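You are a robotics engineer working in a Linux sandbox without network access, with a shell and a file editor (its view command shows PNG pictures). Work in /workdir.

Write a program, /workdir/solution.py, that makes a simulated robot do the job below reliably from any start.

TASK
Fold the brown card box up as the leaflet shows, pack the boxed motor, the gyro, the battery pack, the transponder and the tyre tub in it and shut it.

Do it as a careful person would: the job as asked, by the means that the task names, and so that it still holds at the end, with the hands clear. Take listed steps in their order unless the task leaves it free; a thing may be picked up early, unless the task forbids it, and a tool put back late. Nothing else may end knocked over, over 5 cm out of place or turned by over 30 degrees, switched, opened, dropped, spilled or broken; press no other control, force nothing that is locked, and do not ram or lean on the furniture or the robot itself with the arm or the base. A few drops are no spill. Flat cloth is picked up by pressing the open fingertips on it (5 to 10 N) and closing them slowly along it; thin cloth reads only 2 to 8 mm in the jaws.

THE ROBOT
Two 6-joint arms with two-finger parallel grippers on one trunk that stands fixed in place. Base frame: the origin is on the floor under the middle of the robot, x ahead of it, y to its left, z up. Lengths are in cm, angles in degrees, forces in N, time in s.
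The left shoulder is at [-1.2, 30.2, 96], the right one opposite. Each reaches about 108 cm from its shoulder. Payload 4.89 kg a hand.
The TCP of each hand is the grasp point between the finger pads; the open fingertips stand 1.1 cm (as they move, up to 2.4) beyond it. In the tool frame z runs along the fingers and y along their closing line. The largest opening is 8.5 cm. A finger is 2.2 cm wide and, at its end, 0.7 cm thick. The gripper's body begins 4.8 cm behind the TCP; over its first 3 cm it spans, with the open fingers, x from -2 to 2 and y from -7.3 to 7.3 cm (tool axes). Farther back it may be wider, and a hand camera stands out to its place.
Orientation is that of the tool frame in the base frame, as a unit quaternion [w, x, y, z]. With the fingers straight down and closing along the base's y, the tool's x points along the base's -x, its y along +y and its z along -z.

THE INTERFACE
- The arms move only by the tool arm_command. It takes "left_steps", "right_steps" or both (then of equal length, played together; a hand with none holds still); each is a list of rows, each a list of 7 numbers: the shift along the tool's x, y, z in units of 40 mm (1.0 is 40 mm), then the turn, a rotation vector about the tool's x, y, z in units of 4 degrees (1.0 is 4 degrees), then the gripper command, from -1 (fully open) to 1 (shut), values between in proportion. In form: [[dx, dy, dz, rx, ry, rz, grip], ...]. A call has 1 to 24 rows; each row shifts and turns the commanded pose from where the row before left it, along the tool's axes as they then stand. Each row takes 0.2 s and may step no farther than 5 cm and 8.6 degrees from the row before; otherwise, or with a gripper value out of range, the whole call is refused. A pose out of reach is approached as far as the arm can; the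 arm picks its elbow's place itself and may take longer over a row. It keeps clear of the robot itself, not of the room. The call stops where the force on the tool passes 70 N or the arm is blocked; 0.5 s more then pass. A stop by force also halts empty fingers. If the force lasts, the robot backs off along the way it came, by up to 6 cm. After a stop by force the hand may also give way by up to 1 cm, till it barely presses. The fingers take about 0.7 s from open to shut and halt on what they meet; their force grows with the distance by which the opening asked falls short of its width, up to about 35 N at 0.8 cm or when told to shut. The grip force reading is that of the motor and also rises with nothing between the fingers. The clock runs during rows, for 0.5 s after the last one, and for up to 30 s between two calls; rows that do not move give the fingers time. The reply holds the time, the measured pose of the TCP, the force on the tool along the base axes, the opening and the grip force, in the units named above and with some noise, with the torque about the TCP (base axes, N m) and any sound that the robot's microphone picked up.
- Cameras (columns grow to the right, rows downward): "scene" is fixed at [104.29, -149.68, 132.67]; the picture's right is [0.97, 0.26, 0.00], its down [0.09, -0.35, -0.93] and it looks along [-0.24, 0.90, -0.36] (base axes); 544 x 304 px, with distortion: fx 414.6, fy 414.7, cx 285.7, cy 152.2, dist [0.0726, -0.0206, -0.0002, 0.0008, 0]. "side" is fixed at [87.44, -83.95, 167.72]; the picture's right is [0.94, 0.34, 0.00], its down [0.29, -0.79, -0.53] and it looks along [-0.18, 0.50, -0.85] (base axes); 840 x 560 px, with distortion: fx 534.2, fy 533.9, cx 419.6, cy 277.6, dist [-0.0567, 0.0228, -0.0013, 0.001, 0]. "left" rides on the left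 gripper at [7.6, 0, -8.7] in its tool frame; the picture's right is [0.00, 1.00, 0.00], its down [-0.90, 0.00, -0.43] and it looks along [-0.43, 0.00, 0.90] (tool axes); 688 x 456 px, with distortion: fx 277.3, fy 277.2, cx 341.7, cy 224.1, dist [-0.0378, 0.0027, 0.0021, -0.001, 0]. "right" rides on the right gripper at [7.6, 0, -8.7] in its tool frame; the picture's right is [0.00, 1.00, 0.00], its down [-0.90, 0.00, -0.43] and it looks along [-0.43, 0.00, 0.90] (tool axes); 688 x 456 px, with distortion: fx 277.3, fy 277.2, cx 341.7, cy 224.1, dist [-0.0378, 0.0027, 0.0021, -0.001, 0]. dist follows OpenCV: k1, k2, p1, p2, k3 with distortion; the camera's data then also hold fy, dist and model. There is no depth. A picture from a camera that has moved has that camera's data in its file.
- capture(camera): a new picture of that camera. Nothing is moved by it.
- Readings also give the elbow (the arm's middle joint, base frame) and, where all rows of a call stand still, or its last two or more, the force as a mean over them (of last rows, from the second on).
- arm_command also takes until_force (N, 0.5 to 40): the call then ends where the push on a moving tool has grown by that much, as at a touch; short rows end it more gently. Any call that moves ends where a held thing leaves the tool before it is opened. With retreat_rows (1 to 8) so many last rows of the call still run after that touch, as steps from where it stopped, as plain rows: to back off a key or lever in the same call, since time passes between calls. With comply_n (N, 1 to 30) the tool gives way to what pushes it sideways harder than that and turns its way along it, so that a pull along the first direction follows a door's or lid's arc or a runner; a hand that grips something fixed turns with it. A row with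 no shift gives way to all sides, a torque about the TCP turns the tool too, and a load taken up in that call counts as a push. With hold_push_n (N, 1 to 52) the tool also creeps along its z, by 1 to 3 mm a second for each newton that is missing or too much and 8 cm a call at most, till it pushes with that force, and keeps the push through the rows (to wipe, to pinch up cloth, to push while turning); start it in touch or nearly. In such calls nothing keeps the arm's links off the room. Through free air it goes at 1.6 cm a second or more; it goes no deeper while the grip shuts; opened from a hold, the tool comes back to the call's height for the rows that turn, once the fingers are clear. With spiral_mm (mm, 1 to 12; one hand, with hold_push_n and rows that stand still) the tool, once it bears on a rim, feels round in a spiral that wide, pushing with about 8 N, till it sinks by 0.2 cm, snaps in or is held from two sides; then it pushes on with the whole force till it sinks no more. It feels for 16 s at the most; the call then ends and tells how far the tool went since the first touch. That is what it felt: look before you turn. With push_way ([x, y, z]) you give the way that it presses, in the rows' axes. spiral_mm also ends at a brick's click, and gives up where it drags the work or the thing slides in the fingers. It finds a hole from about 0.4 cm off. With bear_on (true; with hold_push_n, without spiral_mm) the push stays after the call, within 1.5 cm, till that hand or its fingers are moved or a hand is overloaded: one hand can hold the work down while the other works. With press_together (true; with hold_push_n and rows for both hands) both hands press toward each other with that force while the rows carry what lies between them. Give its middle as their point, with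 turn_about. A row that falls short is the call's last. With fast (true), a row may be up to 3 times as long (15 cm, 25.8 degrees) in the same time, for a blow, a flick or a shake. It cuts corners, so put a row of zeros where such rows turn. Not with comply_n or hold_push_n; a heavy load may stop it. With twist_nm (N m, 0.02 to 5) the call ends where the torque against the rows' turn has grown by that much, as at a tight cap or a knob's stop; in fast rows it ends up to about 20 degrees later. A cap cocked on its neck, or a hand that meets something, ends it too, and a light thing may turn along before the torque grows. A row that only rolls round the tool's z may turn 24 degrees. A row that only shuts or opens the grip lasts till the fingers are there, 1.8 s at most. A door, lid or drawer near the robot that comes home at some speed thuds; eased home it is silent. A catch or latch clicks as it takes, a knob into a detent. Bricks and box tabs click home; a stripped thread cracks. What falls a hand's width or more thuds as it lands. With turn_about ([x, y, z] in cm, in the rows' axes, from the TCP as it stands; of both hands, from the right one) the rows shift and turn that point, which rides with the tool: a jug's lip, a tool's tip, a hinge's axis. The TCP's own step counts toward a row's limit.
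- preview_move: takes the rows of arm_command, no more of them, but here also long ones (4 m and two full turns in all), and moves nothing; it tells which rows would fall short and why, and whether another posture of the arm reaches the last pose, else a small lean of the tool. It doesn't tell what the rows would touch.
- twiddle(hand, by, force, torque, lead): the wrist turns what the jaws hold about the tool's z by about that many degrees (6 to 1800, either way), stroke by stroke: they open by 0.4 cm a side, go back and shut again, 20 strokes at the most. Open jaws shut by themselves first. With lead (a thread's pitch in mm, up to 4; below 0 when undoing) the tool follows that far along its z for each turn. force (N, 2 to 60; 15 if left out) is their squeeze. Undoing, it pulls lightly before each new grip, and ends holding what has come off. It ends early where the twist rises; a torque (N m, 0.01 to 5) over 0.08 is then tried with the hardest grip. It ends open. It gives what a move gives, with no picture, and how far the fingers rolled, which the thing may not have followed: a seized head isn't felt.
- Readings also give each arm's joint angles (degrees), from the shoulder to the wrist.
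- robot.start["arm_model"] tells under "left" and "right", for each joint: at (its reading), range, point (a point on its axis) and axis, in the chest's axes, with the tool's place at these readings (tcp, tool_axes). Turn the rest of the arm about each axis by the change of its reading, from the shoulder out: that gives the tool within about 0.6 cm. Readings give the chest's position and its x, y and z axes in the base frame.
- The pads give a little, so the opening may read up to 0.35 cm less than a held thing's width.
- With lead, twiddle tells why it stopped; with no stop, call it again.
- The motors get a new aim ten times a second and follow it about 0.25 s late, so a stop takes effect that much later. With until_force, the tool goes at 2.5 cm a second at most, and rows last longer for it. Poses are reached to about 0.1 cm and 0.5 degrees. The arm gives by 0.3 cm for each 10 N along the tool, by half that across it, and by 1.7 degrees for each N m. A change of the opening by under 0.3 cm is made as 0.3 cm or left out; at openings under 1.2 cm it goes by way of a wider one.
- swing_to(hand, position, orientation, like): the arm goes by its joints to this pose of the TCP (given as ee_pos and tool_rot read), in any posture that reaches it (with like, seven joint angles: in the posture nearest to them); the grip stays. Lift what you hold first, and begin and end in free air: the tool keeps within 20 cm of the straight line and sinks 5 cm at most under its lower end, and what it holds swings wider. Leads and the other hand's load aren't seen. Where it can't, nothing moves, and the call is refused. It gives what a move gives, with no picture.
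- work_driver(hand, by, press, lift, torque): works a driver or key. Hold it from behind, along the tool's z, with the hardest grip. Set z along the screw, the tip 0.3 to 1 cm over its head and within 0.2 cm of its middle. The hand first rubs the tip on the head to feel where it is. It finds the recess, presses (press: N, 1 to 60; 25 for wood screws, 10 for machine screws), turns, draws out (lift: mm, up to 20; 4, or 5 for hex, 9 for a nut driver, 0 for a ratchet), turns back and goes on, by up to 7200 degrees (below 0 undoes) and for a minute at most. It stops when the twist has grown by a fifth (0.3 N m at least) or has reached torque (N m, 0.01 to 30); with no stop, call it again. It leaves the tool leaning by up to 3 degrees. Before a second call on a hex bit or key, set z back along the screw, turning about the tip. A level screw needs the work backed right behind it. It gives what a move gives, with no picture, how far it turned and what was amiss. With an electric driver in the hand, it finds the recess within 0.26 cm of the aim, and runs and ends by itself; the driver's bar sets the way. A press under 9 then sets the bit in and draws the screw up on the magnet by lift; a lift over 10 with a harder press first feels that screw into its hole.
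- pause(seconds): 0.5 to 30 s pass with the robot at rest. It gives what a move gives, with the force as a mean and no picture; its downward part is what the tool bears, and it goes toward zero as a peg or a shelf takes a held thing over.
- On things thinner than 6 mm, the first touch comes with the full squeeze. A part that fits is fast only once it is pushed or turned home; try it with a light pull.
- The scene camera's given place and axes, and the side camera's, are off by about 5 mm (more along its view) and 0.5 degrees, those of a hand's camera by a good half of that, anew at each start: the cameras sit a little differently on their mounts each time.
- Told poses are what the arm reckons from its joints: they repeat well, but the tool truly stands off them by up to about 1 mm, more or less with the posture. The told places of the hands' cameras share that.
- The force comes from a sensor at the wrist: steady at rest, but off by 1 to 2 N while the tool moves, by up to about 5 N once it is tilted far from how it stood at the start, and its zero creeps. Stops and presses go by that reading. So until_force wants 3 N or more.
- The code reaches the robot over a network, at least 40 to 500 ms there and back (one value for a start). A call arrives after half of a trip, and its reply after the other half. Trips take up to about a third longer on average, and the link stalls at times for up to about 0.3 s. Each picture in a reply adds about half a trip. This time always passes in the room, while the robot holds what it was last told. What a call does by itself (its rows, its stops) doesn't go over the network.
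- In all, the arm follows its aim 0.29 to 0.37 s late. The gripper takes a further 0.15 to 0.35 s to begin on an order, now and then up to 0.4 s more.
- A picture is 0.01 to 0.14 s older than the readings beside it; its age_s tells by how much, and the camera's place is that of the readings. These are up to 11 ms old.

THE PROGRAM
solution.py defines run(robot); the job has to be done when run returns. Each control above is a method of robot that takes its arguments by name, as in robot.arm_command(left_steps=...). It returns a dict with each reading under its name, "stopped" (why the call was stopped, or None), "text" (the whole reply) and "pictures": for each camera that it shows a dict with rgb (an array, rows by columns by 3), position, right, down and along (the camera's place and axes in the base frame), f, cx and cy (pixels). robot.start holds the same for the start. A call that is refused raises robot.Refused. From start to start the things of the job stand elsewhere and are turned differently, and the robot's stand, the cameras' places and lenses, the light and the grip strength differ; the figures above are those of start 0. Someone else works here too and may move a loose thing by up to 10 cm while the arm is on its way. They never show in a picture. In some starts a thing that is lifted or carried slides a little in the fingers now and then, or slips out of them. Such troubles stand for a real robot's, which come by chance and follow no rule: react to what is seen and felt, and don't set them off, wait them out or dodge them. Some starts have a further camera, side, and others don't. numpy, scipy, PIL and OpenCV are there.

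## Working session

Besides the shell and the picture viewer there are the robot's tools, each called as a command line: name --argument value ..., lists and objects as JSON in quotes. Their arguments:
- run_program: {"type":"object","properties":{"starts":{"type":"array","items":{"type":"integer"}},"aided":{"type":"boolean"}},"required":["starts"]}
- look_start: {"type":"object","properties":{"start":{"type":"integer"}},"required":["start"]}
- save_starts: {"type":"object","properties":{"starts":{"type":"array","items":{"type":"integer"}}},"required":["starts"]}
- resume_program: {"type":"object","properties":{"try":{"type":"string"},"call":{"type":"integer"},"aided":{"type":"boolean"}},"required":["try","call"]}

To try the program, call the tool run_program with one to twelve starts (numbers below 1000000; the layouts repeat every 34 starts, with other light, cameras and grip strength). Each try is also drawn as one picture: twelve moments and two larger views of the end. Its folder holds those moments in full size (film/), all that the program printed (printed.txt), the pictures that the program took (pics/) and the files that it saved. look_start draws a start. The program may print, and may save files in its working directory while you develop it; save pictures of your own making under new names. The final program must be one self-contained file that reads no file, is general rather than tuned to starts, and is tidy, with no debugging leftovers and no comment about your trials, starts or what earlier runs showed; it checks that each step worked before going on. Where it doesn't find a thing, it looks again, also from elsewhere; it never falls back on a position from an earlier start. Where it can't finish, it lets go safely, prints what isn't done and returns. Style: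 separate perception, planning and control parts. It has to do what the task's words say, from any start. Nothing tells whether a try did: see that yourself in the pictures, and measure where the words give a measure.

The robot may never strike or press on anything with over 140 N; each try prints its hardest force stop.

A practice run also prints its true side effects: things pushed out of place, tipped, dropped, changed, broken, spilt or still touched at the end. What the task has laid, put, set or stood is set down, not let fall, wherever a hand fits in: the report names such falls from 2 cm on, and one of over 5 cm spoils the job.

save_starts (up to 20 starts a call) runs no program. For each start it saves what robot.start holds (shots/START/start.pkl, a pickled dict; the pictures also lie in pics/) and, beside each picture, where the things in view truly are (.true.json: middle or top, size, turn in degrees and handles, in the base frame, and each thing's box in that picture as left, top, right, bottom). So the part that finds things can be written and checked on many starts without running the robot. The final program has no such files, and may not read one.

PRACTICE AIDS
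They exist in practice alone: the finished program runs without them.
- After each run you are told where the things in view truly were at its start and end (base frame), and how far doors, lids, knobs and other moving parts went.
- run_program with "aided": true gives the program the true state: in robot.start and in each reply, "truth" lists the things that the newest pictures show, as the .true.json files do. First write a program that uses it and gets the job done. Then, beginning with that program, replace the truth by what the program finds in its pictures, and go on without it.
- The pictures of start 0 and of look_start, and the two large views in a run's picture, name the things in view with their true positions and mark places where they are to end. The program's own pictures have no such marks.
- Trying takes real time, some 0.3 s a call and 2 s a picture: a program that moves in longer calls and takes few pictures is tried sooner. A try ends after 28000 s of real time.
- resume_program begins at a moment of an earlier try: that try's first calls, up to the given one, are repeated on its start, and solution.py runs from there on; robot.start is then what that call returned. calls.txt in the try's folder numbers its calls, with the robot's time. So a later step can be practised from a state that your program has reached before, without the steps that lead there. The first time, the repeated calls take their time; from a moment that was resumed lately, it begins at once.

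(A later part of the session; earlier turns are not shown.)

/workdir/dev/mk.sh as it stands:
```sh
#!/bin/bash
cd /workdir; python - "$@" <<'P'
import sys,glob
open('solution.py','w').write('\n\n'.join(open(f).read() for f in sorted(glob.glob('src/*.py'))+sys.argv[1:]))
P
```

```bash
cd /workdir; cat src/h_job.py; cat dev/fake.py
```

```text
# ======================================================================================
# The job
# ======================================================================================

TRIES = 5
WIDE_VIEWS = [(25, 22), (72, 22)]
CLOSE_VIEWS = [(86, 32), (14, 32), (86, 12), (14, 12), (50, 14)]


class Job:
    """Keeps what is known of the box and the parts, and takes the steps one by one."""

    def __init__(self, robot):
        self.arms = Arms(robot)
        self.first_pictures = [Picture(camera, shot) for camera, shot in robot.start["pictures"].items() if camera != "side"]
        self.hands = Hands(self.arms, find_room(self.first_pictures))
        self.mounts, self.warmths = {}, {}
        self.box, self.loose, self.confirmations = None, {}, 0
        self.steps = [*FOLDING, *CLOSING]

    @property
    def room(self):
        return self.hands.room

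    def loose_blocks(self, without=None):
        return [part.block(place) for part, place in self.loose.items() if part != without]

    def about(self, without=None):
        """The blocks that the box and the parts take up."""
        return self.loose_blocks(without) + (self.box.blocks() + self.box.load_blocks() if self.box else [])

    def unpacked(self):
        return [part for part in PARTS if not self.box or part not in self.box.load]

    def book(self, part, place):
        """Notes that the part is at this place: packed if it lies well inside the folded box, or else loose."""
        inside = np.linalg.inv(self.box.place) @ place
        self.box.load.pop(part, None)
        self.loose.pop(part, None)
        if self.box.is_locked and stowage_room(part, inside) > 0:
            self.box.load[part] = shifted(inside, (CARD - inside[2, 3]) * Z)
        else:
            self.loose[part] = place

    def left_undone(self):
        return ([step.title for step in self.steps if step in FOLDING] + [f"pack the {part.name}" for part in self.unpacked()]
                + [step.title for step in self.steps if step in CLOSING])

    def do_all(self):
        self.persist(self.settle_in)
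        while self.steps[0] in FOLDING:
            self.persist(self.fold)
        self.persist(lambda: self.make_room(self.steps))
        for _ in range(4 * len(PARTS)):
            self.persist(self.pack_next)
        if self.unpacked():
            raise Trouble("the parts do not go into the box")
        while self.steps:
            self.persist(self.fold)

    def persist(self, action):
        """Does the action; after a mishap, draws back, looks the table over and tries again."""
        self.confirmations = 0
        for attempt in range(TRIES):
            try:
                if attempt or self.box is None:
                    self.survey()
                return action()
            except (Trouble, ValueError) as trouble:
                print(f"Mishap: {trouble}.")
                self.hands.withdraw()
        raise Trouble(f"no success in {TRIES} tries")

    # ---- looking -----------------------------------------------------------------------

    def look(self, camera):
        return Picture(camera, self.arms.look(camera), self.mounts.get(camera, np.eye(4)), self.warmths.get(camera))

    def view(self, target, distance, **options):
        """A list with a picture of the target from about this distance; empty if no camera gets there."""
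        blocks = self.about() + [block(self.room.table, (0, 0, 0), (Room.LENGTH, Room.DEPTH, 3))]
        hand = self.hands.go_to_view(target, distance, blocks, **options)
        return [self.look(hand)] if hand else []

    def view_box(self, distance=40.0, **options):
        dots = self.box.dots()
        return self.view((dots.min(0) + dots.max(0)) / 2, distance, **options)

    def survey(self):
        """Looks the table over for the leaflet, the box and the loose parts, and looks closer while one is missing."""
        table = self.room.table
        pictures = [picture for spot in WIDE_VIEWS for picture in self.view(carry(table, (*spot, 0)), 52, wide=table[:3, 0])]
        if self.box is None:
            self.hands.room = find_room(self.first_pictures + pictures)
        elif pictures:
            self.room.leaflet = find_leaflet(pictures, table)
        last, box, sought = self.box, None, list(PARTS) if self.unpacked() else []
        for spot in [*CLOSE_VIEWS, None]:
            box = box or find_box(pictures, self.room, self.box)
            if box and self.box is None:
                box, _ = calibrate([picture for picture in self.first_pictures if picture.camera in HANDS] + pictures,
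                                   self.room, box, self.mounts)
            if box:
                self.box = box
                for part, place in find_parts(pictures, self.room, sought).items():
                    self.book(part, place)
                    sought.remove(part)
            missing = [part.name for part in self.unpacked() if part in sought] if box else ["box"]
            if not missing:
                self.confirmations = self.confirmations + 1 if last and gap(last.place, box.place)[0] < 0.8 else 0
                return
            if spot:
                pictures += self.view(carry(table, (*spot, 0)), 36)
        raise Trouble("cannot find the " + " and the ".join(missing))

    def locate(self, part, hand, near):
        """The part's place as this hand sees it, or else as it is seen from elsewhere; or None."""
        level = near[2, 3] - self.room.top
        seen = find_part(self.look(hand), self.room, part, level)
        for picture in [] if seen else self.view(near[:3, 3], 26.0, unlike=[self.arms.place(hand)]):
            seen = find_part(picture, self.room, part, level)
        return part.matched(seen[0], near) if seen else None

    def check_place(self, hand):
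        """A glance from where the hand is; it is overruled once two surveys running have found the box in its place."""
        if self.confirmations < 2 and has_moved(self.look(hand), self.room, self.box, self.loose_blocks()):
            raise Trouble("the box is not where it was")

    def check_fold(self, step, outcomes):
        """Sees where the box stands now, and that the panel rests where it should; with more looks if in doubt."""
        self.box, pictures, stands = self.box.folded(step.result), [], []
        middle = (self.box.dots().mean(0) + carry(self.box.motions()[step.panel], PANELS[step.panel].dots).mean(0)) / 2
        for looks, distance in enumerate((35.0, 30.0, 32.0)[:step.looks + 1], 1):
            for picture in self.view(middle, distance, wide=self.box.place[:3, 1], unlike=stands):
                pictures.append(picture)
                stands.append(self.arms.place(picture.camera))
            seen = self.box.folded(fold_state(pictures, self.room, self.box, step.panel, outcomes))
            box = track_box(pictures, self.room, seen) or find_box(pictures, self.room, seen) or find_box(
                pictures, self.room, self.box)
            if box:
                self.box = self.box.at(box.place)
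                seen = self.box.folded(fold_state(pictures, self.room, self.box, step.panel, outcomes))
                if step.is_done(seen.folds) and looks >= step.looks:
                    self.box = seen
                    return
        self.box = seen
        raise Trouble(f"the card has not stayed as it should on trying to {step.title}" if box else "the box is not in sight")

    # ---- making room -------------------------------------------------------------------

    def settle_in(self):
        """Brings the blank to where it can be folded, and has each camera see it from two sides to learn its error."""
        self.make_room(self.steps)
        pictures = []
        for hand in HANDS:
            pictures += self.view_box(38.0, hands=[hand])
            pictures += self.view_box(27.0, hands=[hand], unlike=[self.arms.place(hand)])
        self.box, seen = calibrate(pictures, self.room, self.box, self.mounts)
        if not seen:
            raise Trouble("the box is not where it was")
        self.warmths = usual_warmths(pictures, self.room)

    def make_room(self, steps):
        """Slides the box to where the steps can be done, or as many as possible, and takes the parts out of the way."""
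        plans = (plan_place(self.room, self.box, steps[:count]) for count in sorted({len(steps), max(1, len(steps) - 1), 1})[::-1])
        goal, taken = next(filter(None, plans), (None, None))
        if goal is None:
            raise Trouble(f"no place on the table leaves room to {steps[0].title}")
        for _ in range(6):
            if max(np.divide(gap(self.box.place, goal), (1.0, 2.5))) < 1:
                break
            route = plan_route(self.room, self.box, goal)
            slide = plan_slide(self.room, self.box, route)
            if slide is None:
                raise Trouble("no hand can slide the box")
            self.clear_away(joined(taken, slide.balls), card_balls(self.box, route))
            self.slide(slide)
        self.clear_away(taken, card_balls(self.box, [self.box.place]))

    def in_the_way(self, part, taken):
        return room_around(self.loose[part][:3, 3], taken)[0] < 0.3

    def clear_away(self, work, card):
        """Parks the parts that lie where the hands will work, or that the card would come up to."""
        for part, place in list(self.loose.items()):
            now, nearest = (room_around(place[:3, 3], (card[0][:count], card[1]))[0] for count in (1, None))
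            if self.in_the_way(part, work) or nearest < min(now - 0.7, 1.0):
                goals = self.parking_places(part, place[:3, 3], joined(work, card))
                if not self.move_part(plan_transfers(self.room, part, place, goals, self.about(part), rough=True)):
                    raise Trouble(f"the {part.name} cannot be taken out of the way")

    def parking_places(self, part, near, taken):
        return parking_places(self.room, self.loose[part], near, taken, [place for each, place in self.loose.items() if each != part])

    def slide(self, slide):
        hand, (_, *path, above) = slide.hand, slide.path
        self.hands.bring(hand, slide.path, self.about())
        self.check_place(hand)
        if self.box.is_locked:
            self.arms.follow(hand, path[:1], step=1.5)
            self.arms.grip(hand, 0.0)
            self.arms.follow(hand, [point.opened(0.0) for point in path], step=1.0, angle=3, wait=2)
            self.arms.grip(hand, above.width)
        else:
            self.hands.bear_down(hand, path[0], SLIDE_FORCE)
            depth = (self.arms.aim[hand].place - path[0].place)[2, 3]
            self.arms.follow(hand, [point.shifted(depth * Z) for point in path], step=1.5, angle=6, wait=2)
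        self.arms.follow(hand, [above], step=2.5)
        self.box = self.box.at(shifted(self.box.place, (path[-1].place - path[0].place)[:3, 3]))
        box = find_box(self.view_box(), self.room, self.box)
        if box is None:
            raise Trouble("the box is not seen after it was slid")
        self.box = box

    # ---- folding -----------------------------------------------------------------------

    def take_up(self, step):
        """Holds the card down, and brings the other hand to the start of the step's path."""
        team = plan_step(self.room, self.box, step)
        if team is None or any(self.in_the_way(part, team.balls) for part in self.loose):
            self.make_room(self.steps)
            team = plan_step(self.room, self.box, step)
        if team is None:
            raise Trouble(f"the hands have no room to {step.title}")
        holder, hold = other(team.hand), team.hold.moved(self.box.place)
        opening = placed(step.path[:2], self.box.place, team.rolled)
        self.hands.bring(holder, [hold.shifted(HOLD_APPROACH * Z), hold], self.about())
        self.check_place(holder)
        self.hands.take_hold(holder, hold)
        if not self.hands.try_travel(team.hand, opening[0], self.about()):
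            raise Trouble(f"the {team.hand} arm has no free way")
        self.check_place(team.hand)
        self.arms.follow(team.hand, opening, step=2.5, wait=2)
        self.arms.settle(team.hand)
        return team

    def fold(self):
        step = self.steps[0]
        raised = self.box.folds.get(step.panel, 0)
        work = step.again if step.again and raised > 35 else step
        team, place, outcomes = self.take_up(work), self.box.place, step.outcomes
        try:
            if work.crease and raised < 12:
                place = self.hands.lift_edge(team.hand, work.crease, place, team.rolled, work.press)
            stroke = placed(work.stroke if work.crease else work.stroke[2:], place, team.rolled)
            self.arms.follow(team.hand, stroke, step=work.pace, angle=3, wait=2)
            if work.pinch and self.hands.pinch_home(team.hand, placed(work.pinch, place, team.rolled)):
                outcomes = [step.result]
            if team.together:
                self.hands.work_together({hand: placed(path, place) for hand, path in team.together.items()})
        except Trouble as trouble:
            print(f"Mishap: {trouble}.")
            self.hands.withdraw()
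        self.check_fold(step, outcomes)
        self.steps.pop(0)

    # ---- packing -----------------------------------------------------------------------

    def move_part(self, transfers):
        """Does the first of the transfers for which the hand has a free way; returns whether there was one."""
        hitches = Counter()
        for transfer in transfers:
            if hitches[transfer.hand] < 3 and self.hands.reach(transfer.hand, transfer.approach() + transfer.carriage(), self.about()):
                self.carry_out(transfer)
                return True
            hitches[transfer.hand] += 1
        return False

    def carry_out(self, transfer):
        part, hand = transfer.part, transfer.hand
        start = self.locate(part, hand, transfer.start)
        if start is None or max(np.divide(gap(start, transfer.start), (2.0, 20.0))) > 1:
            raise Trouble(f"the {part.name} is not where it was")
        transfer.start = self.loose[part] = start
        self.hands.bring(hand, transfer.approach() + transfer.carriage(), self.about())
        self.hands.transfer(transfer)
        self.book(part, transfer.goal)
        if part in self.box.load:
            self.check_place(hand)
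        end = self.locate(part, hand, transfer.goal)
        if end is not None:
            if gap(end, transfer.goal)[0] > 2.5:
                raise Trouble(f"the {part.name} is not where it was put")
            self.book(part, end)

    def packings(self, part, leeway):
        """Ways to put the part into the box, and then ways to bring it to where a hand can do that."""
        start, blocks = self.loose[part], self.about(part)
        slots = slot_places(self.room, self.box, part, leeway)
        yield from plan_transfers(self.room, part, start, slots, blocks)
        stops = self.parking_places(part, (start + self.box.place)[:3, 3] / 2, card_balls(self.box, [self.box.place]))
        yield from plan_fetchings(self.room, part, start, stops, slots, blocks)

    def pack_next(self):
        """Takes one more part toward the box: the nearest first, the round one last, and to a slot if one is free."""
        parts = sorted(self.loose, key=lambda part: (part.is_round, gap(self.loose[part], self.box.place)[0]))
        if parts and not any(self.move_part(self.packings(part, leeway)) for part in parts for leeway in (0.8, np.inf)):
            raise Trouble(f"no hand can take the {parts[0].name}")


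def run(robot):
    job = Job(robot)
    try:
        job.do_all()
        print("The box is folded, packed and shut.")
    except Trouble as trouble:
        print(f"Stopped: {trouble}. Not done: {'; '.join(job.left_undone())}.")
    finally:
        job.hands.withdraw()
import sys,pickle,time,os; os.environ.setdefault('OMP_NUM_THREADS','1'); os.environ.setdefault('OPENBLAS_NUM_THREADS','1')
exec(open('/workdir/dev/ld.py').read())
class Fake:
    class Refused(Exception): pass
    def __init__(s,start):
        s.start=pickle.load(open(f'/workdir/shots/{start}/start.pkl','rb')); s.t=0; s.calls=0; s.pics=0; s.room=trueroom(start); t=truth(start)
        s.T={h:pose(s.start[h+'_ee_pos'],Rotation.from_quat(np.roll(s.start[h+'_tool_rot'],-1)).as_matrix()) for h in HANDS}
        s.w={h:8.5 for h in HANDS}; P=lambda n:pose([*t[n]['centre'][:2],74],turn(Z,t[n]['yaw']))
        s.box=P('brown card box'); s.parts={p:P(p.name) for p in PARTS}; s.held={}; s.extra={h:np.zeros(3) for h in HANDS}; s.thick=0; s.sliding=None; s.log=[]
    def tip(s,h): return carry(s.T[h],tip_length(s.w[h])*Z)
    def rep(s,stopped=None):
        r=dict(stopped=stopped,text='',clock=s.t)
        for h,T in s.T.items():
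            q=joints_for(h,[T],slack=12)[0]; assert not np.isnan(q).any(),(h,T)
            r.update({h+'_ee_pos':T[:3,3].copy(),h+'_tool_rot':np.roll(Rotation.from_matrix(T[:3,:3]).as_quat(),1),h+'_width':s.held[h][2] if h in s.held else s.w[h],
              h+'_force':[0,0,0],h+'_joint angles':[*q[:2],0,*q[2:]],h+'_grasp_force':0})
        return r
    def arm_command(s,left_steps=None,right_steps=None,until_force=None,**kw):
        s.calls+=1
        for h,rows in(('left',left_steps),('right',right_steps)):
            if not rows: continue
            assert len(rows)<=24
            for r in rows:
                r=np.array(r); assert np.linalg.norm(r[:3])*4<=5 and np.linalg.norm(r[3:6])*4<=8.6,r
                if until_force==4 and r is not None and s.held.get(h,[0])[0] and (s.T[h]@s.held[h][1])[2,3]<74.2: break
                s.T[h]=s.T[h]@pose(r[:3]*4,Rotation.from_rotvec(np.radians(r[3:6]*4)).as_matrix()); s.w[h]=(1-r[6])*4.25
                if h in s.held and s.w[h]>.5:
                    p,M,_=s.held.pop(h)
                    if p: Q=s.T[h]@M; s.parts[p]=pose([*Q[:2,3],74],turn(Z,bearing(Q[:3,0])))
                elif h not in s.held and s.w[h]<.1:
                    for p,Q in s.parts.items():
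                        if np.linalg.norm(s.tip(h)-Q[:3,3]-Z)<2.2: s.held[h]=(p,np.linalg.inv(s.T[h])@Q,3.)
                    b=carry(np.linalg.inv(s.box),s.tip(h))
                    if np.linalg.norm(b[:2]-(0,-7.3))<.9 and b[2]<3.2: s.held[h]=(None,None,.93)
            n=len(rows)
        s.t+=.2*n+.8
        return s.rep("force" if until_force and until_force<6 else None)
    def capture(s,camera): s.pics+=1; return dict(text='',pictures={camera:None})
def fake_run(start,mode=""):
    f=Fake(start); saved=dict(m.__dict__); J=m.Job; H=m.Hands; keep=(J.slide,J.carry_out,J.take_up,H.lift_edge,m.Arms.press); log=f.log
    class Pic:
        def __init__(s,c,*a): s.camera=c
    m.Picture=Pic; m.find_room=lambda p:f.room; m.find_leaflet=lambda *a:f.room.leaflet
    m.find_box=lambda p,r,last=None:(last.at(f.box) if last else Box(f.box)) if p else None; m.track_box=lambda p,r,b:b.at(f.box); m.has_moved=lambda *a:False; m.calibrate=lambda p,r,b,mo:(log.append(f'cal{len(p)}') or b,True)
    m.find_part=lambda p,r,part,l=0:(shifted(f.parts[part],l*Z),.1); m.fold_state=lambda p,r,b,n,o:{k:b.folds[k] for k in o[0]}
    H.lift_edge=lambda s,h,c,place,r,p:place; m.Arms.press=lambda *a,**k:True
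    def slide(s,sl):
        a,b=sl.path[1].place,sl.path[-2].place; M=b@np.linalg.inv(a); old=f.box
        new=M@f.box if s.box.is_locked else pose(f.box[:3,3]+.74*(b-a)[:3,3],turn(Z,.38*bearing(M[:3,0]))@f.box[:3,:3])
        def fb(p,r,last=None): f.box=new; return last.at(new) if p else None
        m.find_box=fb; keep[0](s,sl); r=rel(f.room.table,new); log.append(f'S{sl.hand[0]}{r[0]:.0f},{r[1]:.0f},{wrapped(r[2]-90):.0f}')
    def move_part(s,t):
        into_box=t.goal[2,3]>74.1
        r=rel(f.room.table,t.goal); lean=np.degrees(np.arccos(-t.grasp.place[2,2]))
        log.append(f"{t.part.name[:3]}{t.hand[0].upper()}{lean:.0f}h{t.height:.0f}"+('@%.0f,%.0f,%.0f'%tuple(rel(f.box,t.goal)*(1,1,1/90)) if into_box else f'>{r[0]:.0f},{r[1]:.0f}')); keep[1](s,t)
    def take_up(s,st):
        t=keep[2](s,st); log.append(t.hand[0]+'%.0f'%(np.degrees(np.arccos(min(1,-t.hold.place[2,2])))/10)); return t
    J.slide,J.carry_out,J.take_up=slide,move_part,take_up
    m.print=lambda t:log.append('['+t[:90]+']') if 'folded, p' not in t else log.append('OK')
    t=time.time(); pn,ini,si=J.pack_next,J.__init__,J.settle_in; fn=f'/workdir/tmp/pk{start}.pkl'
    if mode=='save':
        def pack_next(s):
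            pickle.dump((f.T,f.w,f.box,{p.name:q for p,q in f.parts.items()},s.box.folds),open(fn,'wb')); raise SystemExit
        J.pack_next=pack_next
    if mode=='load':
        f.T,f.w,f.box,parts,folds=pickle.load(open(fn,'rb')); f.parts={p:parts[p.name] for p in PARTS}; f.start.update(f.rep())
        def init(s,r): ini(s,r); s.box=Box(f.box,folds); s.loose=dict(f.parts); s.steps=list(m.CLOSING)
        J.__init__=init; J.settle_in=lambda s:None
    try: m.run(f)
    except SystemExit: pass
    finally:
        J.pack_next,J.__init__,J.settle_in=pn,ini,si; log[:]=[x for i,x in enumerate(log) if x not in log[max(0,i-2):i] or len(x)<4]
        J.slide,J.carry_out,J.take_up,H.lift_edge,m.Arms.press=keep; m.__dict__.update(saved)
        print(start,' '.join(log),f'| sim {f.t:.0f} calls {f.calls} pics {f.pics} cpu {time.time()-t:.0f}',flush=True)
if __name__=='__main__':
    for a in eval(sys.argv[1]): fake_run(a,*sys.argv[2:])
```

```bash
cd /workdir; sed -i 's/    H.lift_edge=lambda s,h,c,place,r,p:place; m.Arms.press=lambda \*a,\*\*k:True/    m.usual_warmths=lambda *a:{}; H.lift_edge=lambda s,h,c,place,r,p:place; m.Arms.press=lambda *a,**k:True/' dev/fake.py; dev/mk.sh; python dev/fake.py "[0]"; cat dev/w.py; cat src/g_control.py
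```

```text
0 cal4 tyrL0h5>7,5 Sr53,15,0 Sr51,14,1 cal4 r3 r4 r2 r3 r2 r4 r3 r4 r3 l4 l3 gyrR15h8@-1,3,1 batR15h8@4,3,1 traR0h8@-1,-2,1 boxR30h8@4,-2,-1 tyrR0h8@-5,0,1 l3 l3 OK | sim 976 calls 306 pics 67 cpu 55
import json as _json, time as _time, traceback as _tb
np.set_printoptions(precision=2, suppress=True, linewidth=200)
_L=open('log.txt','a'); _S={'calls':0,'truth':{},'job':None,'clock':0}
def log(*a): _L.write(f"[{_S['calls']} {_S['clock']:.0f}s] "+' '.join(map(str,a))+'\n'); _L.flush()
_print=print
def print(*a): _print(f"[{_S['calls']}]",*a); log('PRINT',*a)
def _angles(): return {t['name'].replace('brown card box ',''):round(t['now']) for t in _S.get('now',[]) if 'now' in t}
def _boxerr(box):
    b=_S['truth'].get('brown card box')
    if not b or box is None: return ''
    return f"boxerr {carry(np.linalg.inv(box.place),b['centre'])[:2]} {wrapped(b['yaw']-bearing(box.place[:3,0])):.1f}"
def _rel(job,p):
    M=np.linalg.inv(job.room.table)@p; return f"({M[0,3]:.1f},{M[1,3]:.1f},{bearing(M[:3,0]):.0f})"
def _wrap(owner,name,before=None,after=None):
    f=getattr(owner,name) if not isinstance(owner,dict) else owner[name]
    def g(*a,**k):
        if before: log(name,before(*a,**k))
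        t=_time.process_time()
        try: r=f(*a,**k)
        except Trouble as e: log(name,'TROUBLE',e); raise
        if after: log(name,'->',after(r,*a,**k),f'cpu{_time.process_time()-t:.0f}')
        return r
    if isinstance(owner,dict): owner[name]=g
    else: setattr(owner,name,g)
def _parterr(part,place):
    t=_S['truth'].get(part.name)
    return f"{part.name} err {np.array(t['centre'][:2])-place[:2,3]} {wrapped(t['yaw']-bearing(place[:3,0]),180):.0f}" if t else part.name
_G=globals()
_wrap(Job,'survey',None,lambda r,j,*a,**k:_boxerr(j.box)+' at '+_rel(j,j.box.place)+' '+'; '.join(_parterr(p,q) for p,q in j.loose.items()))
_wrap(Job,'check_place',None,lambda r,j,h,*a,**k:h+' '+_boxerr(j.box))
_wrap(Job,'check_fold',None,lambda r,j,*a,**k:_boxerr(j.box))
_wrap(Job,'slide',lambda j,s,*a:s.hand+' from '+_rel(j,j.box.place),lambda r,j,s,*a:_rel(j,j.box.place)+_boxerr(j.box))
_wrap(Job,'settle_in',None,lambda r,j:_boxerr(j.box))
_wrap(Job,'take_up',lambda j,s:'======== '+s.title,lambda r,j,s:f"{r.hand} rolled {r.rolled} hold {r.hold.place[:3,3]} lean {np.degrees(np.arccos(min(1,-r.hold.place[2,2]))):.0f}")
_wrap(Job,'carry_out',lambda j,t,*a,**k:f"======== {t.part.name} {t.hand} lean {np.degrees(np.arccos(min(1,-t.grasp.place[2,2]))):.0f} h{t.height} {_rel(j,t.start)} > {_rel(j,t.goal)} {k}",lambda r,j,t,*a,**k:_parterr(t.part,t.goal))
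_wrap(_G,'fold_state',None,lambda r,p,room,box,name,*a,**k:f"{ {k:round(v) for k,v in r.items()} } n{len(p)} truth { {k:v for k,v in _angles().items() if v} }")
_wrap(Hands,'pinch_home',None,lambda r,*a:r)
_wrap(_G,'plan_place',None,lambda r,room,box,steps,*a:f"{len(steps)} steps "+(_rel(_S['job'],r[0]) if r else 'none'))
_wrap(_G,'calibrate',None,lambda r,p,room,box,mo:f"n{len(p)} {r[1]} "+_boxerr(r[0])+str({c:(M[:3,3],turn_between(np.eye(4),M)) for c,M in mo.items()}))
_wrap(_G,'find_part',None,lambda r,pic,room,part,*a,**k:pic.camera+' '+(_parterr(part,r[0])+f' doubt {r[1]:.2f}' if r else part.name+' none'))
_wrap(Hands,'lift_edge',None,lambda r,s,h,c,place,*a:f"felt {(np.linalg.inv(place)@r)[:2,3]}")
_wrap(Arms,'press',None,lambda r,s,h,way,force,unl,*a,**k:f"{h} {r} want {force} got {-np.dot(s.force(h)-unl,way):.1f}")
_wrap(Arms,'grip',None,lambda r,s,h,w,*a,**k:f"{h} {w:.1f} got {s.width(h)}")
_cf=Job.check_fold
def _cf2(s,step,o):
    try: _cf(s,step,o)
    finally:
        if step is SHUTTING:
            un=[]
            for k in range(1):
                for p in s.view(carry(s.box.place,(0,0,4)),30,unlike=un): un.append(s.arms.place(p.camera))
            log('extra views',_angles())
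Job.check_fold=_cf2
_init=Job.__init__
def _ji(s,robot): _S['job']=s; _init(s,robot)
Job.__init__=_ji
_run=run
def _spy(robot):
    for nm in('arm_command','capture'):
        def f(_o=getattr(robot,nm),_n=nm,**k):
            r=_o(**k); _S['calls']+=1; _S['clock']=r.get('clock',_S['clock'])
            if _n=='capture':
                _S['now']=r.get('truth') or []
                for t in _S['now']: _S['truth'][t['name']]=t
                open('truth.jsonl','a').write(_json.dumps([_S['calls'],_S['now']])+'\n')
            else:
                fs={h:np.round(r[h+'_force'],0) for h in HANDS if k.get(h+'_steps')}
                if r['stopped']: log('STOP',r['stopped'][:150],fs)
                elif any(np.linalg.norm(v)>45 for v in fs.values()): log('FORCE',fs)
                for l in r['text'].split('\n'):
                    if not re.match(r'(left|right)[_ ](ee_pos|tool_rot|mean|force|torque|width|grasp|joint|elbow)|chest|clock|hardest|stops so|truth',l) and len(l)>3 and not r['stopped']: log('TXT',l[:150])
            return r
        setattr(robot,nm,f)
def run(robot):
    _spy(robot)
    try: _run(robot)
    except Exception: log(_tb.format_exc()); raise
    log('END cpu',_time.process_time())
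# ======================================================================================
# Control
# ======================================================================================

MOST_ROWS = 24
HOLD_FORCE, SLIDE_FORCE = 30.0, 15.0
STIFFNESS = 23.0
NARROWEST_PART, LOCKED_WALL = 1.4, 1.15


class Arms:
    """Moves the arms along waypoints and keeps track of what they were told."""

    def __init__(self, robot):
        self.robot = robot
        self.readings, self.sounds = dict(robot.start), ""
        self.aim = {hand: Waypoint(self.place(hand), min(OPEN, self.width(hand))) for hand in HANDS}

    def place(self, hand):
        w, x, y, z = self.readings[f"{hand}_tool_rot"]
        return pose(self.readings[f"{hand}_ee_pos"], Rotation.from_quat([x, y, z, w]).as_matrix())

    def width(self, hand):
        return self.readings[f"{hand}_width"]

    def force(self, hand):
        return np.array(self.readings[f"{hand}_force"], float)

    def balls(self, hand):
        angles = self.readings[f"{hand}_joint angles"]
        return arm_balls(hand, np.array([[*angles[:2], *angles[3:]]], float), self.aim[hand].width)

    def call(self, control, **arguments):
        try:
            reply = control(**arguments)
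        except self.robot.Refused as refusal:
            raise Trouble(f"the robot refused: {refusal}") from refusal
        self.readings.update(reply)
        return reply

    def look(self, camera):
        return self.call(self.robot.capture, camera=camera)["pictures"][camera]

    @staticmethod
    def row(start, end):
        shift = start.place[:3, :3].T @ (end.place[:3, 3] - start.place[:3, 3]) / 4
        return [*map(float, shift), *map(float, turn_between(start.place, end.place) / 4),
                float(np.clip(1 - 2 * end.width / OPEN, -1, 1))]

    def move(self, paths, step=4.5, angle=8.0, wait=0, until=None):
        """The hands follow their paths in step, then wait so many rows; with until, returns whether they met something."""
        options = {"until_force": until} if until else {}
        paths = {hand: [*path, *path[-1:] * wait] for hand, path in paths.items()}
        while all(paths.values()):
            paths = dict(zip(paths, refined_together([[self.aim[hand], *path] for hand, path in paths.items()], step, angle)))
            rows = {f"{hand}_steps": [self.row(*leg) for leg in zip(path, path[1:MOST_ROWS + 1])] for hand, path in paths.items()}
            reply = self.call(self.robot.arm_command, **rows, **options)
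            self.sounds += " ".join(re.findall(r"heard: (.*)", reply["text"]))
            stopped, short = reply["stopped"] or "", "out of reach" in reply["text"]
            last = min([len(*list(rows.values())[:1]), *map(int, re.findall(r"row (\d+)", stopped)[:1])])
            for hand, path in paths.items():
                self.aim[hand] = Waypoint(self.place(hand), path[last].width) if stopped or short else path[last]
            if stopped and len(paths) == 1:
                self.take_up_aim(other(*paths))
            if until and stopped and "left the tool" not in stopped:
                return True
            if short or (stopped and "left the tool" not in stopped):
                raise Trouble(stopped or "a pose was out of reach")
            paths = {hand: path[last + (not stopped):] for hand, path in paths.items()}
        return False

    def follow(self, hand, path, **options):
        return self.move({hand: path}, **options)

    def take_up_aim(self, hand):
        """A stop makes both hands forget their aims; this gives the bystander its aim and its push back."""
        aim, self.aim[hand] = self.aim[hand], Waypoint(self.place(hand), self.aim[hand].width)
        if gap(aim.place, self.place(hand))[0] > 0.25:
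            self.follow(hand, [aim], step=0.6, wait=1)

    def settle(self, hand):
        """In free air: takes out what the hand stands off its aim, and returns the force that it reads."""
        aim = self.aim[hand]
        self.aim[hand] = Waypoint(self.place(hand), aim.width)
        self.follow(hand, [aim], wait=2)
        return self.force(hand)

    def grip(self, hand, width, wait=3):
        self.follow(hand, [self.aim[hand].opened(width)], wait=wait)

    def press(self, hand, way, force, unloaded, most=1.8):
        """Moves the aim along way till the hand pushes with this force."""
        moved = 0.0
        for _ in range(5):
            missing = force + np.dot(self.force(hand) - unloaded, way)
            if abs(missing) < 0.08 * force + 1:
                return True
            further = min(missing / STIFFNESS, most - moved)
            moved += further
            self.follow(hand, [self.aim[hand].shifted(further * way)], step=0.3, wait=3)
        return False


class Hands:
    """Brings the hands to their work without touching anything on the way."""

    def __init__(self, arms, room):
        self.arms, self.room = arms, room
        self.hold = None

    def try_travel(self, hand, goal, blocks):
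        self.arms.aim[hand] = Waypoint(self.arms.place(hand), self.arms.aim[hand].width)
        path = plan_travel(self.room, hand, self.arms.aim[hand], goal, blocks, self.arms.balls(other(hand)))
        if path:
            self.arms.follow(hand, path, wait=2)
        return path is not None

    def make_way(self, hand, work, blocks):
        """Takes a hand that is not needed out of the space that the other will work in, if it can."""
        if self.hold and self.hold[0] == hand:
            self.let_go()
        return any(self.try_travel(hand, place, blocks) for place in rest_places(self.room, hand, self.arms.aim[hand], work))

    def reach(self, hand, path, blocks, keep_free=None):
        """Brings the hand to the start of a path, with the other arm out of the way; returns whether it could."""
        if self.hold and self.hold[0] == hand:
            self.let_go()
        work = balls_at(hand, refined(path, 2.5, 12))
        if keep_free:
            work = joined(work, keep_free)
        if ball_clearance(self.arms.balls(other(hand)), work).min() < ENOUGH_ROOM + ARM_GAP:
            if not self.make_way(other(hand), work, blocks):
                return False
        if self.try_travel(hand, path[0], blocks):
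            return True
        way = [self.arms.aim[hand], *(plan_travel(self.room, hand, self.arms.aim[hand], path[0], blocks) or [])]
        return (len(way) > 1 and self.make_way(other(hand), joined(work, balls_at(hand, way)), blocks)
                and self.try_travel(hand, path[0], blocks))

    def go_to_view(self, target, distance, blocks, hands=HANDS, wide=None, unlike=()):
        """Takes a camera to where it sees the target, from another side than the unlike views; returns its hand."""
        self.let_go()
        choices = []
        for hand in hands:
            bystander = self.arms.balls(other(hand))
            for cost, view in view_places(self.room, hand, self.arms.aim[hand], target, distance, blocks, wide, unlike)[:4]:
                choices.append((cost + (ball_clearance(bystander, sight_balls(view, target))[0] < ENOUGH_ROOM), hand, view))
        for _, hand, view in sorted(choices, key=lambda choice: choice[0]):
            if self.reach(hand, [view], blocks, sight_balls(view, target)):
                return hand
        return None

    def bring(self, hand, path, blocks):
        if not self.reach(hand, path, blocks):
            raise Trouble(f"the {hand} arm has no free way")

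    def bear_down(self, hand, point, force):
        """Comes down from above the point and presses on it."""
        self.arms.follow(hand, [point.shifted(0.8 * Z)], step=2.5, wait=2)
        unloaded = self.arms.settle(hand)
        self.arms.follow(hand, [point.shifted(-0.6 * force / STIFFNESS * Z)], step=0.4, wait=3)
        if not self.arms.press(hand, -Z, force, unloaded):
            raise Trouble(f"the {hand} hand does not bear on the card")

    def take_hold(self, hand, point):
        self.hold = (hand, point)
        self.bear_down(hand, point, HOLD_FORCE)

    def let_go(self):
        if self.hold:
            (hand, point), self.hold = self.hold, None
            self.arms.follow(hand, [point.shifted(0.5 * Z)], step=0.5)
            with suppress(Trouble):
                self.arms.follow(hand, [point.shifted(HOLD_APPROACH * Z)], step=2.5)

    def lift_edge(self, hand, crease, place, rolled, press):
        """Feels for the flat panel's edge and lifts it; returns the box's place as the edge was felt."""
        def go(points, **options):
            self.arms.follow(hand, placed(points, place, rolled), **options)

        def pushed():
            return np.dot(self.arms.force(hand) - unloaded, outward)

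        outward, edge = place[:3, :3] @ crease.outward, crease.pad((crease.length, 0))
        inside = self.room.inside(carry(place, crease.origin + crease.length * crease.outward))
        height = np.interp(inside, (-1.3, -0.9, 0.9, 1.3), (-0.2, 0.1, 0.1, -0.04))
        go([crease.pad((crease.length + 0.8, 0.7))], step=1.0, wait=2)
        unloaded = self.arms.settle(hand)
        go([crease.pad((crease.length + 0.5, height))], step=0.3, wait=3)
        height += max(0.0, (self.arms.force(hand) - unloaded)[2] - 2) / 30
        go([crease.pad((crease.length - 0.1, height))], step=0.15, wait=3)
        if not self.arms.press(hand, -outward, press, unloaded, most=1.0):
            raise Trouble("the finger does not meet the card's edge")
        felt = np.dot((self.arms.aim[hand].place - edge.moved(place).place)[:3, 3], outward) + pushed() / STIFFNESS
        place = shifted(place, felt * outward)
        rise, leave = crease.lift(press / STIFFNESS)
        go(rise, step=0.3, wait=2)
        lifted = pushed() > 0.35 * press
        go(leave, step=1.0)
        if not lifted:
            raise Trouble("the edge slipped off the finger")
        return place

    def pinch_home(self, hand, path):
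        """Pinches the rolled wall together, again if it sticks on the way; returns whether its tabs locked."""
        for _ in range(3):
            self.arms.sounds = ""
            self.arms.follow(hand, path, step=0.5, angle=3, wait=2)
            thickness = self.arms.width(hand)
            self.arms.grip(hand, path[0].width)
            locked = "click" in self.arms.sounds or 2 * CARD < thickness < LOCKED_WALL
            if locked or not LOCKED_WALL < thickness < path[0].width - 0.5:
                break
        if not locked:
            self.arms.grip(hand, OPEN)
        self.arms.follow(hand, [self.arms.aim[hand].shifted(FREE_HEIGHT * Z)], step=2.5, wait=2)
        return locked

    def work_together(self, paths):
        """The holding hand leaves its hold, and both go on along their paths in step unless the card resists."""
        (holder, _), self.hold = self.hold, None
        self.arms.follow(holder, paths[holder][:1], step=0.5, wait=2)
        if self.arms.move(paths, step=0.35, angle=2, wait=2, until=16):
            raise Trouble("the card does not give way")

    def holds_part(self, hand):
        return self.arms.aim[hand].width == 0 and self.arms.width(hand) > NARROWEST_PART

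    def take_part(self, transfer):
        hand, arms = transfer.hand, self.arms
        if arms.follow(hand, transfer.approach(), step=1.0, wait=1, until=7):
            raise Trouble(f"the fingers met something beside the {transfer.part.name}")
        arms.grip(hand, 0.0, wait=4)
        if not self.holds_part(hand) or arms.width(hand) > transfer.grasp.width + 0.8:
            raise Trouble(f"the fingers did not close on the {transfer.part.name}")

    def carry_part(self, hand, path):
        self.arms.follow(hand, [point.opened(0.0) for point in path], step=2.0, angle=6, wait=2)
        if not self.holds_part(hand):
            raise Trouble("the part slipped out of the fingers")

    def set_down(self, hand, point):
        """Lowers the part till it stands and lets go, unless it meets nothing, or something well above the point."""
        arms, point = self.arms, point.opened(0.0)
        stands = (arms.follow(hand, [point.shifted(0.9 * Z)], step=1.0, wait=2, until=6)
                  or arms.follow(hand, [point.shifted(-1.6 * Z)], step=0.15, wait=2, until=4))
        if not stands or (arms.place(hand) - point.place)[2, 3] > 1.4:
            raise Trouble("the part cannot be set down in its place")
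        arms.grip(hand, arms.width(hand) + 1.0)
        arms.follow(hand, [arms.aim[hand].shifted(HOLD_APPROACH * Z)], step=1.5, wait=2)

    def transfer(self, transfer):
        """Takes a part to the transfer's goal, or puts it back if it cannot be set down there."""
        hand, (start, *way, goal) = transfer.hand, transfer.carriage()
        self.take_part(transfer)
        try:
            self.carry_part(hand, way)
            self.set_down(hand, goal)
        except Trouble:
            if self.holds_part(hand):
                here = self.arms.aim[hand]
                self.carry_part(hand, [here.shifted((way[0].place - here.place)[2, 3] * Z), way[0]])
                self.set_down(hand, start)
            raise

    def withdraw(self):
        """Lets go of the card, and lifts both hands clear of the table as far as they can."""
        for hand in sorted(HANDS, key=lambda hand: bool(self.hold) and hand == self.hold[0]):
            with suppress(Trouble):
                if self.hold and hand == self.hold[0]:
                    self.let_go()
                else:
                    self.lift_clear(hand)

    def lift_clear(self, hand):
        """Sets down and lets go of whatever is between the fingers, and lifts the hand."""
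        if self.holds_part(hand):
            here = self.arms.aim[hand]
            self.arms.follow(hand, [here.shifted((self.room.top - here.place[2, 3]) * Z)], step=0.4, until=5)
        if self.arms.width(hand) > self.arms.aim[hand].width + 0.15:
            self.arms.grip(hand, min(OPEN, self.arms.width(hand) + 1.5))
        start = self.arms.aim[hand]
        rise = self.room.top + 1.5 * FREE_HEIGHT - start.place[2, 3]
        for by in (rise, rise / 2) if rise > 0 else ():
            path = [start.drawn_back(min(by, 2.0)), start.drawn_back(min(by, 2.0)).shifted(by * Z)]
            sweep = sweep_of(self.room, hand, path)
            if sweep and sweep.room > 0:
                return self.arms.follow(hand, path, step=1.5)
```

```bash
cd /workdir; dev/mk.sh dev/w.py; python -c "import ast;ast.parse(open('solution.py').read())"; cat dev/lg.sh; head -30 dev/ld.py | cut -c1-200
```

```text
#!/bin/bash
# dev/lg.sh run [from] [to]
awk -v a=${2:-0} -v b=${3:-99999} '{n=substr($1,2)+0; if (substr($1,1,1)!="[" || (n>=a && n<=b)) print}' /workdir/runs/$1/log.txt | grep -v "find_part\|press -> .* True" | sed 's/ cpu[0-2]$//; s/stopped in //; s/the commanded pose.*{/{/; s/array//g; s/'"'"'//g' | cut -c1-${W:-230}
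import sys,types,pickle,time,glob,json,os
os.environ.setdefault('OMP_NUM_THREADS','1')
sys.path.insert(0,'/workdir/dev')
import numpy as np, cv2
from vis import truth,loadpic
m=types.ModuleType('sol'); sys.modules['sol']=m
exec(compile('\n\n'.join(open(f).read() for f in sorted(glob.glob('/workdir/src/*.py'))),'/workdir/tmp/all.py','exec'),m.__dict__)
open('/workdir/tmp/all.py','w').write('\n\n'.join(open(f).read() for f in sorted(glob.glob('/workdir/src/*.py'))))
from sol import *
np.set_printoptions(precision=2,suppress=True,linewidth=200)
def startpics(s,side=False):
    d=pickle.load(open(f'/workdir/shots/{s}/start.pkl','rb'))
    return [Picture(c,p) for c,p in d['pictures'].items() if side or c!='side']
D={1:10,3:10,9:10,16:10,23:5,26:5}
def truetable(s): s%=34; return pose(74*Z,turn(Z,0 if s in(4,11,26,28) else -45))@pose([20,15+D.get(s,0),0])
def trueleaf(s):
    l=truth(s%34).get("card box leaflet")
    if not l: return truetable(s)@pose((50,34.8,0))
    R=turn(Z,l['yaw']); c=np.array([*l['centre'][:2],74.])
    return pose(c,R)@pose((0,-7.2,0))
def trueroom(s): return Room(truetable(s),trueleaf(s))
def runpics(run,first=1,last=9999):
    out=[]
    for f in sorted(glob.glob(f'/workdir/runs/{run}/pics/[0-9][0-9][0-9]*_*.png')):
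        n,c=os.path.basename(f)[:-4].split('_')[:2]
        if first<=int(n)<=last: p=Picture(c,loadpic(f)); p.n=int(n); out.append(p)
    return out
def rel(A,B):
    M=np.linalg.inv(A)@B; return np.array([M[0,3],M[1,3],bearing(M[:3,0])])
def callpics(run):
```

run_program --starts '[0,1,2,3,5,7,8,9,15,18]' --aided true

```text
start 0: the program ran to its end; ended at 1466 s after 479 calls; force stops 0; side effects: none; picture: runs/066_start0/film.png
truly, at the start (base frame, cm): brown card box middle [80.3, -33.7, 74.1], turned 41.0 degrees; boxed motor middle [106.7, -54.8, 75.2], turned 19.0 degrees; brown card box inside top [80.2, -33.6, 74.3], turned 41.0 degrees; gyro middle [102.7, -35.6, 75.0], turned 107.0 degrees; battery pack middle [97.3, -52.7, 75.2], turned 117.0 degrees; transponder middle [43.2, 2.0, 75.0], turned 131.0 degrees; tyre tub middle [45.0, -9.5, 75.1], turned 168.0 degrees; brown card box lid flap middle [61.7, -12.1, 74.1], turned to 0.0 degrees (shut 90.0, open 0.0); brown card box lid middle [67.6, -19.0, 74.1], turned to 0.0 degrees (shut 90.0, open 0.0); brown card box right lid wing middle [75.9, -11.5, 74.1], turned to 0.0 degrees (shut 90.0, open 0.0); brown card box left lid wing middle [59.0, -26.0, 74.1], turned to 0.0 degrees (shut 90.0, open 0.0); card box leaflet middle [89.8, -9.1, 88.5], turned -45.0 degrees; brown card box back wall middle [73.8, -26.1, 74.1], turned to -0.0 degrees (shut 90.0, open 0.0); brown card box left back ear middle [64.6, -34.1, 74.1], turned to 0.0 degrees (shut 90.0, open 0.0); brown card box right back ear middle [83.1, -18.2, 74.1], turned to 0.0 degrees (shut 90.0, open 0.0); brown card box left side middle [71.0, -41.7, 74.1], turned to 0.0 degrees (shut 90.0, open 0.0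)
truly, at the end (base frame, cm): brown card box middle [69.2, -28.2, 74.1], turned 45.0 degrees; boxed motor middle [77.7, -39.3, 75.2], turned 27.0 degrees; brown card box inside top [69.1, -28.0, 74.3], turned 45.0 degrees; gyro middle [67.6, -26.8, 75.3], turned 129.0 degrees; battery pack middle [73.9, -26.8, 75.5], turned 136.0 degrees; transponder middle [70.4, -31.3, 75.3], turned 136.0 degrees; tyre tub middle [34.0, -5.1, 75.1], turned 168.0 degrees; brown card box wall top middle [74.2, -33.2, 79.3], turned to 85.3 degrees (shut 90.0, open 0.0); brown card box front wall middle [74.5, -33.4, 76.7], turned to 89.5 degrees (shut 90.0, open 0.0); brown card box inner wall middle [74.0, -32.9, 76.8], turned to 93.9 degrees (shut 90.0, open 0.0); brown card box left front ear middle [69.5, -37.9, 76.7], turned to 89.6 degrees (shut 90.0, open 0.0); brown card box right front ear middle [78.9, -28.4, 76.7], turned to 89.6 degrees (shut 90.0, open 0.0); brown card box left side middle [62.4, -35.0, 76.7], turned to 89.9 degrees (shut 90.0, open 0.0); brown card box right side middle [75.9, -21.3, 76.7], turned to 90.1 degrees (shut 90.0, open 0.0); brown card box left back ear middle [59.5, -28.1, 76.7], turned to 92.7 degrees (shut 90.0, open 0.0); brown card box right back ear middle [69.0, -18.5, 76.7], turned to 93.3 degrees (shut 90.0, open 0.0)
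truly, parts that move: brown card box lid flap turns from 90 (shut) to 0 (open) degrees: 0 at the start, 0 to 93.3 on the way, 54.9 at the end; brown card box lid turns from 90 (shut) to 0 (open) degrees: 0 at the start, -0.1 to 0.2 on the way, -0 at the end; brown card box right lid wing turns from 90 (shut) to 0 (open) degrees: 0 at the start, 0 to 167.8 on the way, 96.6 at the end; brown card box left lid wing turns from 90 (shut) to 0 (open) degrees: 0 at the start, 0 to 169.3 on the way, 96.9 at the end; brown card box back wall turns from 90 (shut) to 0 (open) degrees: -0 at the start, -0.2 to 0.2 on the way, 0 at the end; brown card box left back ear turns from 90 (shut) to 0 (open) degrees: 0 at the start, -47.6 to 164.1 on the way, 92.7 at the end; brown card box right back ear turns from 90 (shut) to 0 (open) degrees: 0 at the start, -42.1 to 165.2 on the way, 93.3 at the end; brown card box left side turns from 90 (shut) to 0 (open) degrees: 0 at the start, 0 to 149.6 on the way, 89.9 at the end
[363] Mishap: the part slipped out of the fingers.
[410] Mishap: the part slipped out of the fingers.
[426] Mishap: the fingers met something beside the transponder.
[443] Mishap: the part cannot be set down in its place.
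[460] Mishap: the fingers met something beside the transponder.
[478] Mishap: the part cannot be set down in its place.
[479] Stopped: no success in 5 tries. Not done: pack the boxed motor; pack the tyre tub; raise the lid; shut the box.

start 1: the program ran to its end; ended at 1418 s after 522 calls; force stops 0; side effects: none; picture: runs/066_start1/film.png
truly, at the start (base frame, cm): brown card box middle [83.9, -27.0, 74.1], turned 66.0 degrees; boxed motor middle [99.5, -44.6, 75.2], turned -60.0 degrees; brown card box inside top [83.8, -26.9, 74.3], turned 66.0 degrees; gyro middle [94.9, -51.9, 75.0], turned -91.0 degrees; battery pack middle [107.8, -46.9, 75.2], turned -57.0 degrees; transponder middle [59.6, -0.4, 75.0], turned -172.0 degrees; tyre tub middle [66.6, 14.2, 75.1], turned 8.0 degrees; brown card box left lid wing middle [61.4, -29.3, 74.1], turned to 0.0 degrees (shut 90.0, open 0.0); brown card box left back ear middle [70.0, -34.2, 74.1], turned to 0.0 degrees (shut 90.0, open 0.0); brown card box right lid wing middle [70.3, -8.9, 74.1], turned to 0.0 degrees (shut 90.0, open 0.0); brown card box left side middle [79.0, -38.2, 74.1], turned to 0.0 degrees (shut 90.0, open 0.0); brown card box lid flap middle [57.9, -15.6, 74.1], turned to 0.0 degrees (shut 90.0, open 0.0); brown card box lid middle [66.2, -19.2, 74.1], turned to -0.0 degrees (shut 90.0, open 0.0); brown card box back wall middle [74.8, -23.0, 74.1], turned to -0.0 degrees (shut 90.0, open 0.0); brown card box right back ear middle [79.8, -11.8, 74.1], turned to 0.0 degrees (shut 90.0, open 0.0); brown card box left front ear middle [88.2, -42.2, 74.1], turned to -0.0 degrees (shut 90.0, open 0.0)
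truly, at the end (base frame, cm): brown card box middle [73.9, -24.1, 74.1], turned 55.0 degrees; boxed motor middle [73.2, -18.5, 75.5], turned -35.0 degrees; brown card box inside top [73.7, -24.0, 74.3], turned 55.0 degrees; gyro middle [75.2, -26.0, 75.3], turned -35.0 degrees; battery pack middle [78.0, -22.0, 75.5], turned -35.0 degrees; transponder middle [70.5, -22.8, 75.3], turned 146.0 degrees; tyre tub middle [70.4, -28.2, 75.4], turned -5.0 degrees; brown card box lid middle [73.3, -23.7, 78.9], turned to 94.9 degrees (shut 90.0, open 0.0); brown card box wall top middle [79.7, -28.1, 79.3], turned to 90.5 degrees (shut 90.0, open 0.0); brown card box left lid wing middle [68.4, -31.2, 77.0], turned to 94.7 degrees (shut 90.0, open 0.0); brown card box left side middle [68.4, -32.0, 76.7], turned to 89.8 degrees (shut 90.0, open 0.0); brown card box left front ear middle [75.9, -33.6, 76.7], turned to 89.6 degrees (shut 90.0, open 0.0); brown card box left back ear middle [64.2, -25.6, 76.7], turned to 89.5 degrees (shut 90.0, open 0.0); brown card box inner wall middle [79.4, -27.9, 76.7], turned to 89.5 degrees (shut 90.0, open 0.0); brown card box lid flap middle [79.1, -27.6, 76.5], turned to 83.9 degrees (shut 90.0, open 0.0); brown card box front wall middle [80.0, -28.3, 76.7], turned to 89.5 degrees (shut 90.0, open 0.0)
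truly, parts that move: brown card box left lid wing turns from 90 (shut) to 0 (open) degrees: 0 at the start, -0.9 to 139.1 on the way, 94.7 at the end; brown card box left back ear turns from 90 (shut) to 0 (open) degrees: 0 at the start, -39.7 to 163.4 on the way, 89.5 at the end; brown card box right lid wing turns from 90 (shut) to 0 (open) degrees: 0 at the start, 0 to 167.7 on the way, 96.1 at the end; brown card box left side turns from 90 (shut) to 0 (open) degrees: 0 at the start, 0 to 147.1 on the way, 89.8 at the end; brown card box lid flap turns from 90 (shut) to 0 (open) degrees: 0 at the start, 0 to 94 on the way, 83.9 at the end; brown card box lid turns from 90 (shut) to 0 (open) degrees: -0 at the start, -0.6 to 94.9 on the way, 94.9 at the end; brown card box back wall turns from 90 (shut) to 0 (open) degrees: -0 at the start, -0.2 to 90.5 on the way, 87.7 at the end; brown card box right back ear turns from 90 (shut) to 0 (open) degrees: 0 at the start, -32.6 to 161 on the way, 89.5 at the end
[10] Mishap: the fingers did not close on the transponder.
[218] Mishap: the finger does not meet the card's edge.
[226] Mishap: the card has not stayed as it should on trying to crease the top of the front wall.
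[307] Mishap: the edge slipped off the finger.
[316] Mishap: the card has not stayed as it should on trying to fold the left wing up.
[522] The box is folded, packed and shut.

start 2: the program ran to its end; ended at 1327 s after 487 calls; force stops 0; side effects: none; picture: runs/066_start2/film.png
truly, at the start (base frame, cm): brown card box middle [78.7, -29.7, 74.1], turned 49.0 degrees; boxed motor middle [94.5, -52.3, 75.2], turned -135.0 degrees; brown card box inside top [78.5, -29.5, 74.3], turned 49.0 degrees; gyro middle [97.3, -63.0, 75.0], turned -179.0 degrees; battery pack middle [104.0, -46.7, 75.2], turned -23.0 degrees; transponder middle [44.0, -4.9, 75.0], turned 163.0 degrees; tyre tub middle [45.0, -13.8, 75.1], turned 60.0 degrees; brown card box left side middle [70.6, -38.9, 74.1], turned to 0.0 degrees (shut 90.0, open 0.0); brown card box lid flap middle [57.2, -11.0, 74.1], turned to 0.0 degrees (shut 90.0, open 0.0); brown card box left front ear middle [78.2, -45.4, 74.1], turned to -0.0 degrees (shut 90.0, open 0.0); brown card box left back ear middle [63.2, -32.3, 74.1], turned to 0.0 degrees (shut 90.0, open 0.0); brown card box right lid wing middle [71.1, -8.3, 74.1], turned to 0.0 degrees (shut 90.0, open 0.0); brown card box lid middle [64.0, -16.9, 74.1], turned to 0.0 degrees (shut 90.0, open 0.0); brown card box left lid wing middle [56.5, -25.1, 74.1], turned to 0.0 degrees (shut 90.0, open 0.0); card box leaflet middle [89.8, -9.1, 88.5], turned -45.0 degrees; brown card box front wall middle [86.2, -36.2, 74.1], turned to -0.0 degrees (shut 90.0, open 0.0)
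truly, at the end (base frame, cm): brown card box middle [69.9, -29.2, 74.1], turned 50.0 degrees; boxed motor middle [67.0, -27.8, 75.5], turned 140.0 degrees; brown card box inside top [69.8, -29.1, 74.3], turned 50.0 degrees; gyro middle [71.5, -31.4, 75.3], turned 140.0 degrees; battery pack middle [74.8, -27.8, 75.5], turned -40.0 degrees; transponder middle [70.0, -23.8, 75.3], turned 140.0 degrees; tyre tub middle [66.3, -33.0, 75.4], turned 49.0 degrees; brown card box lid middle [69.4, -28.8, 79.0], turned to 94.2 degrees (shut 90.0, open 0.0); brown card box wall top middle [75.3, -33.8, 79.3], turned to 88.3 degrees (shut 90.0, open 0.0); brown card box left lid wing middle [63.7, -35.8, 77.1], turned to 95.9 degrees (shut 90.0, open 0.0); brown card box left side middle [63.7, -36.6, 76.7], turned to 89.5 degrees (shut 90.0, open 0.0); brown card box left front ear middle [71.0, -38.9, 76.7], turned to 89.6 degrees (shut 90.0, open 0.0); brown card box lid flap middle [74.7, -33.3, 76.7], turned to 84.3 degrees (shut 90.0, open 0.0); brown card box inner wall middle [75.1, -33.6, 76.8], turned to 92.0 degrees (shut 90.0, open 0.0); brown card box left back ear middle [60.1, -29.9, 76.7], turned to 89.7 degrees (shut 90.0, open 0.0); brown card box front wall middle [75.6, -34.0, 76.7], turned to 89.5 degrees (shut 90.0, open 0.0)
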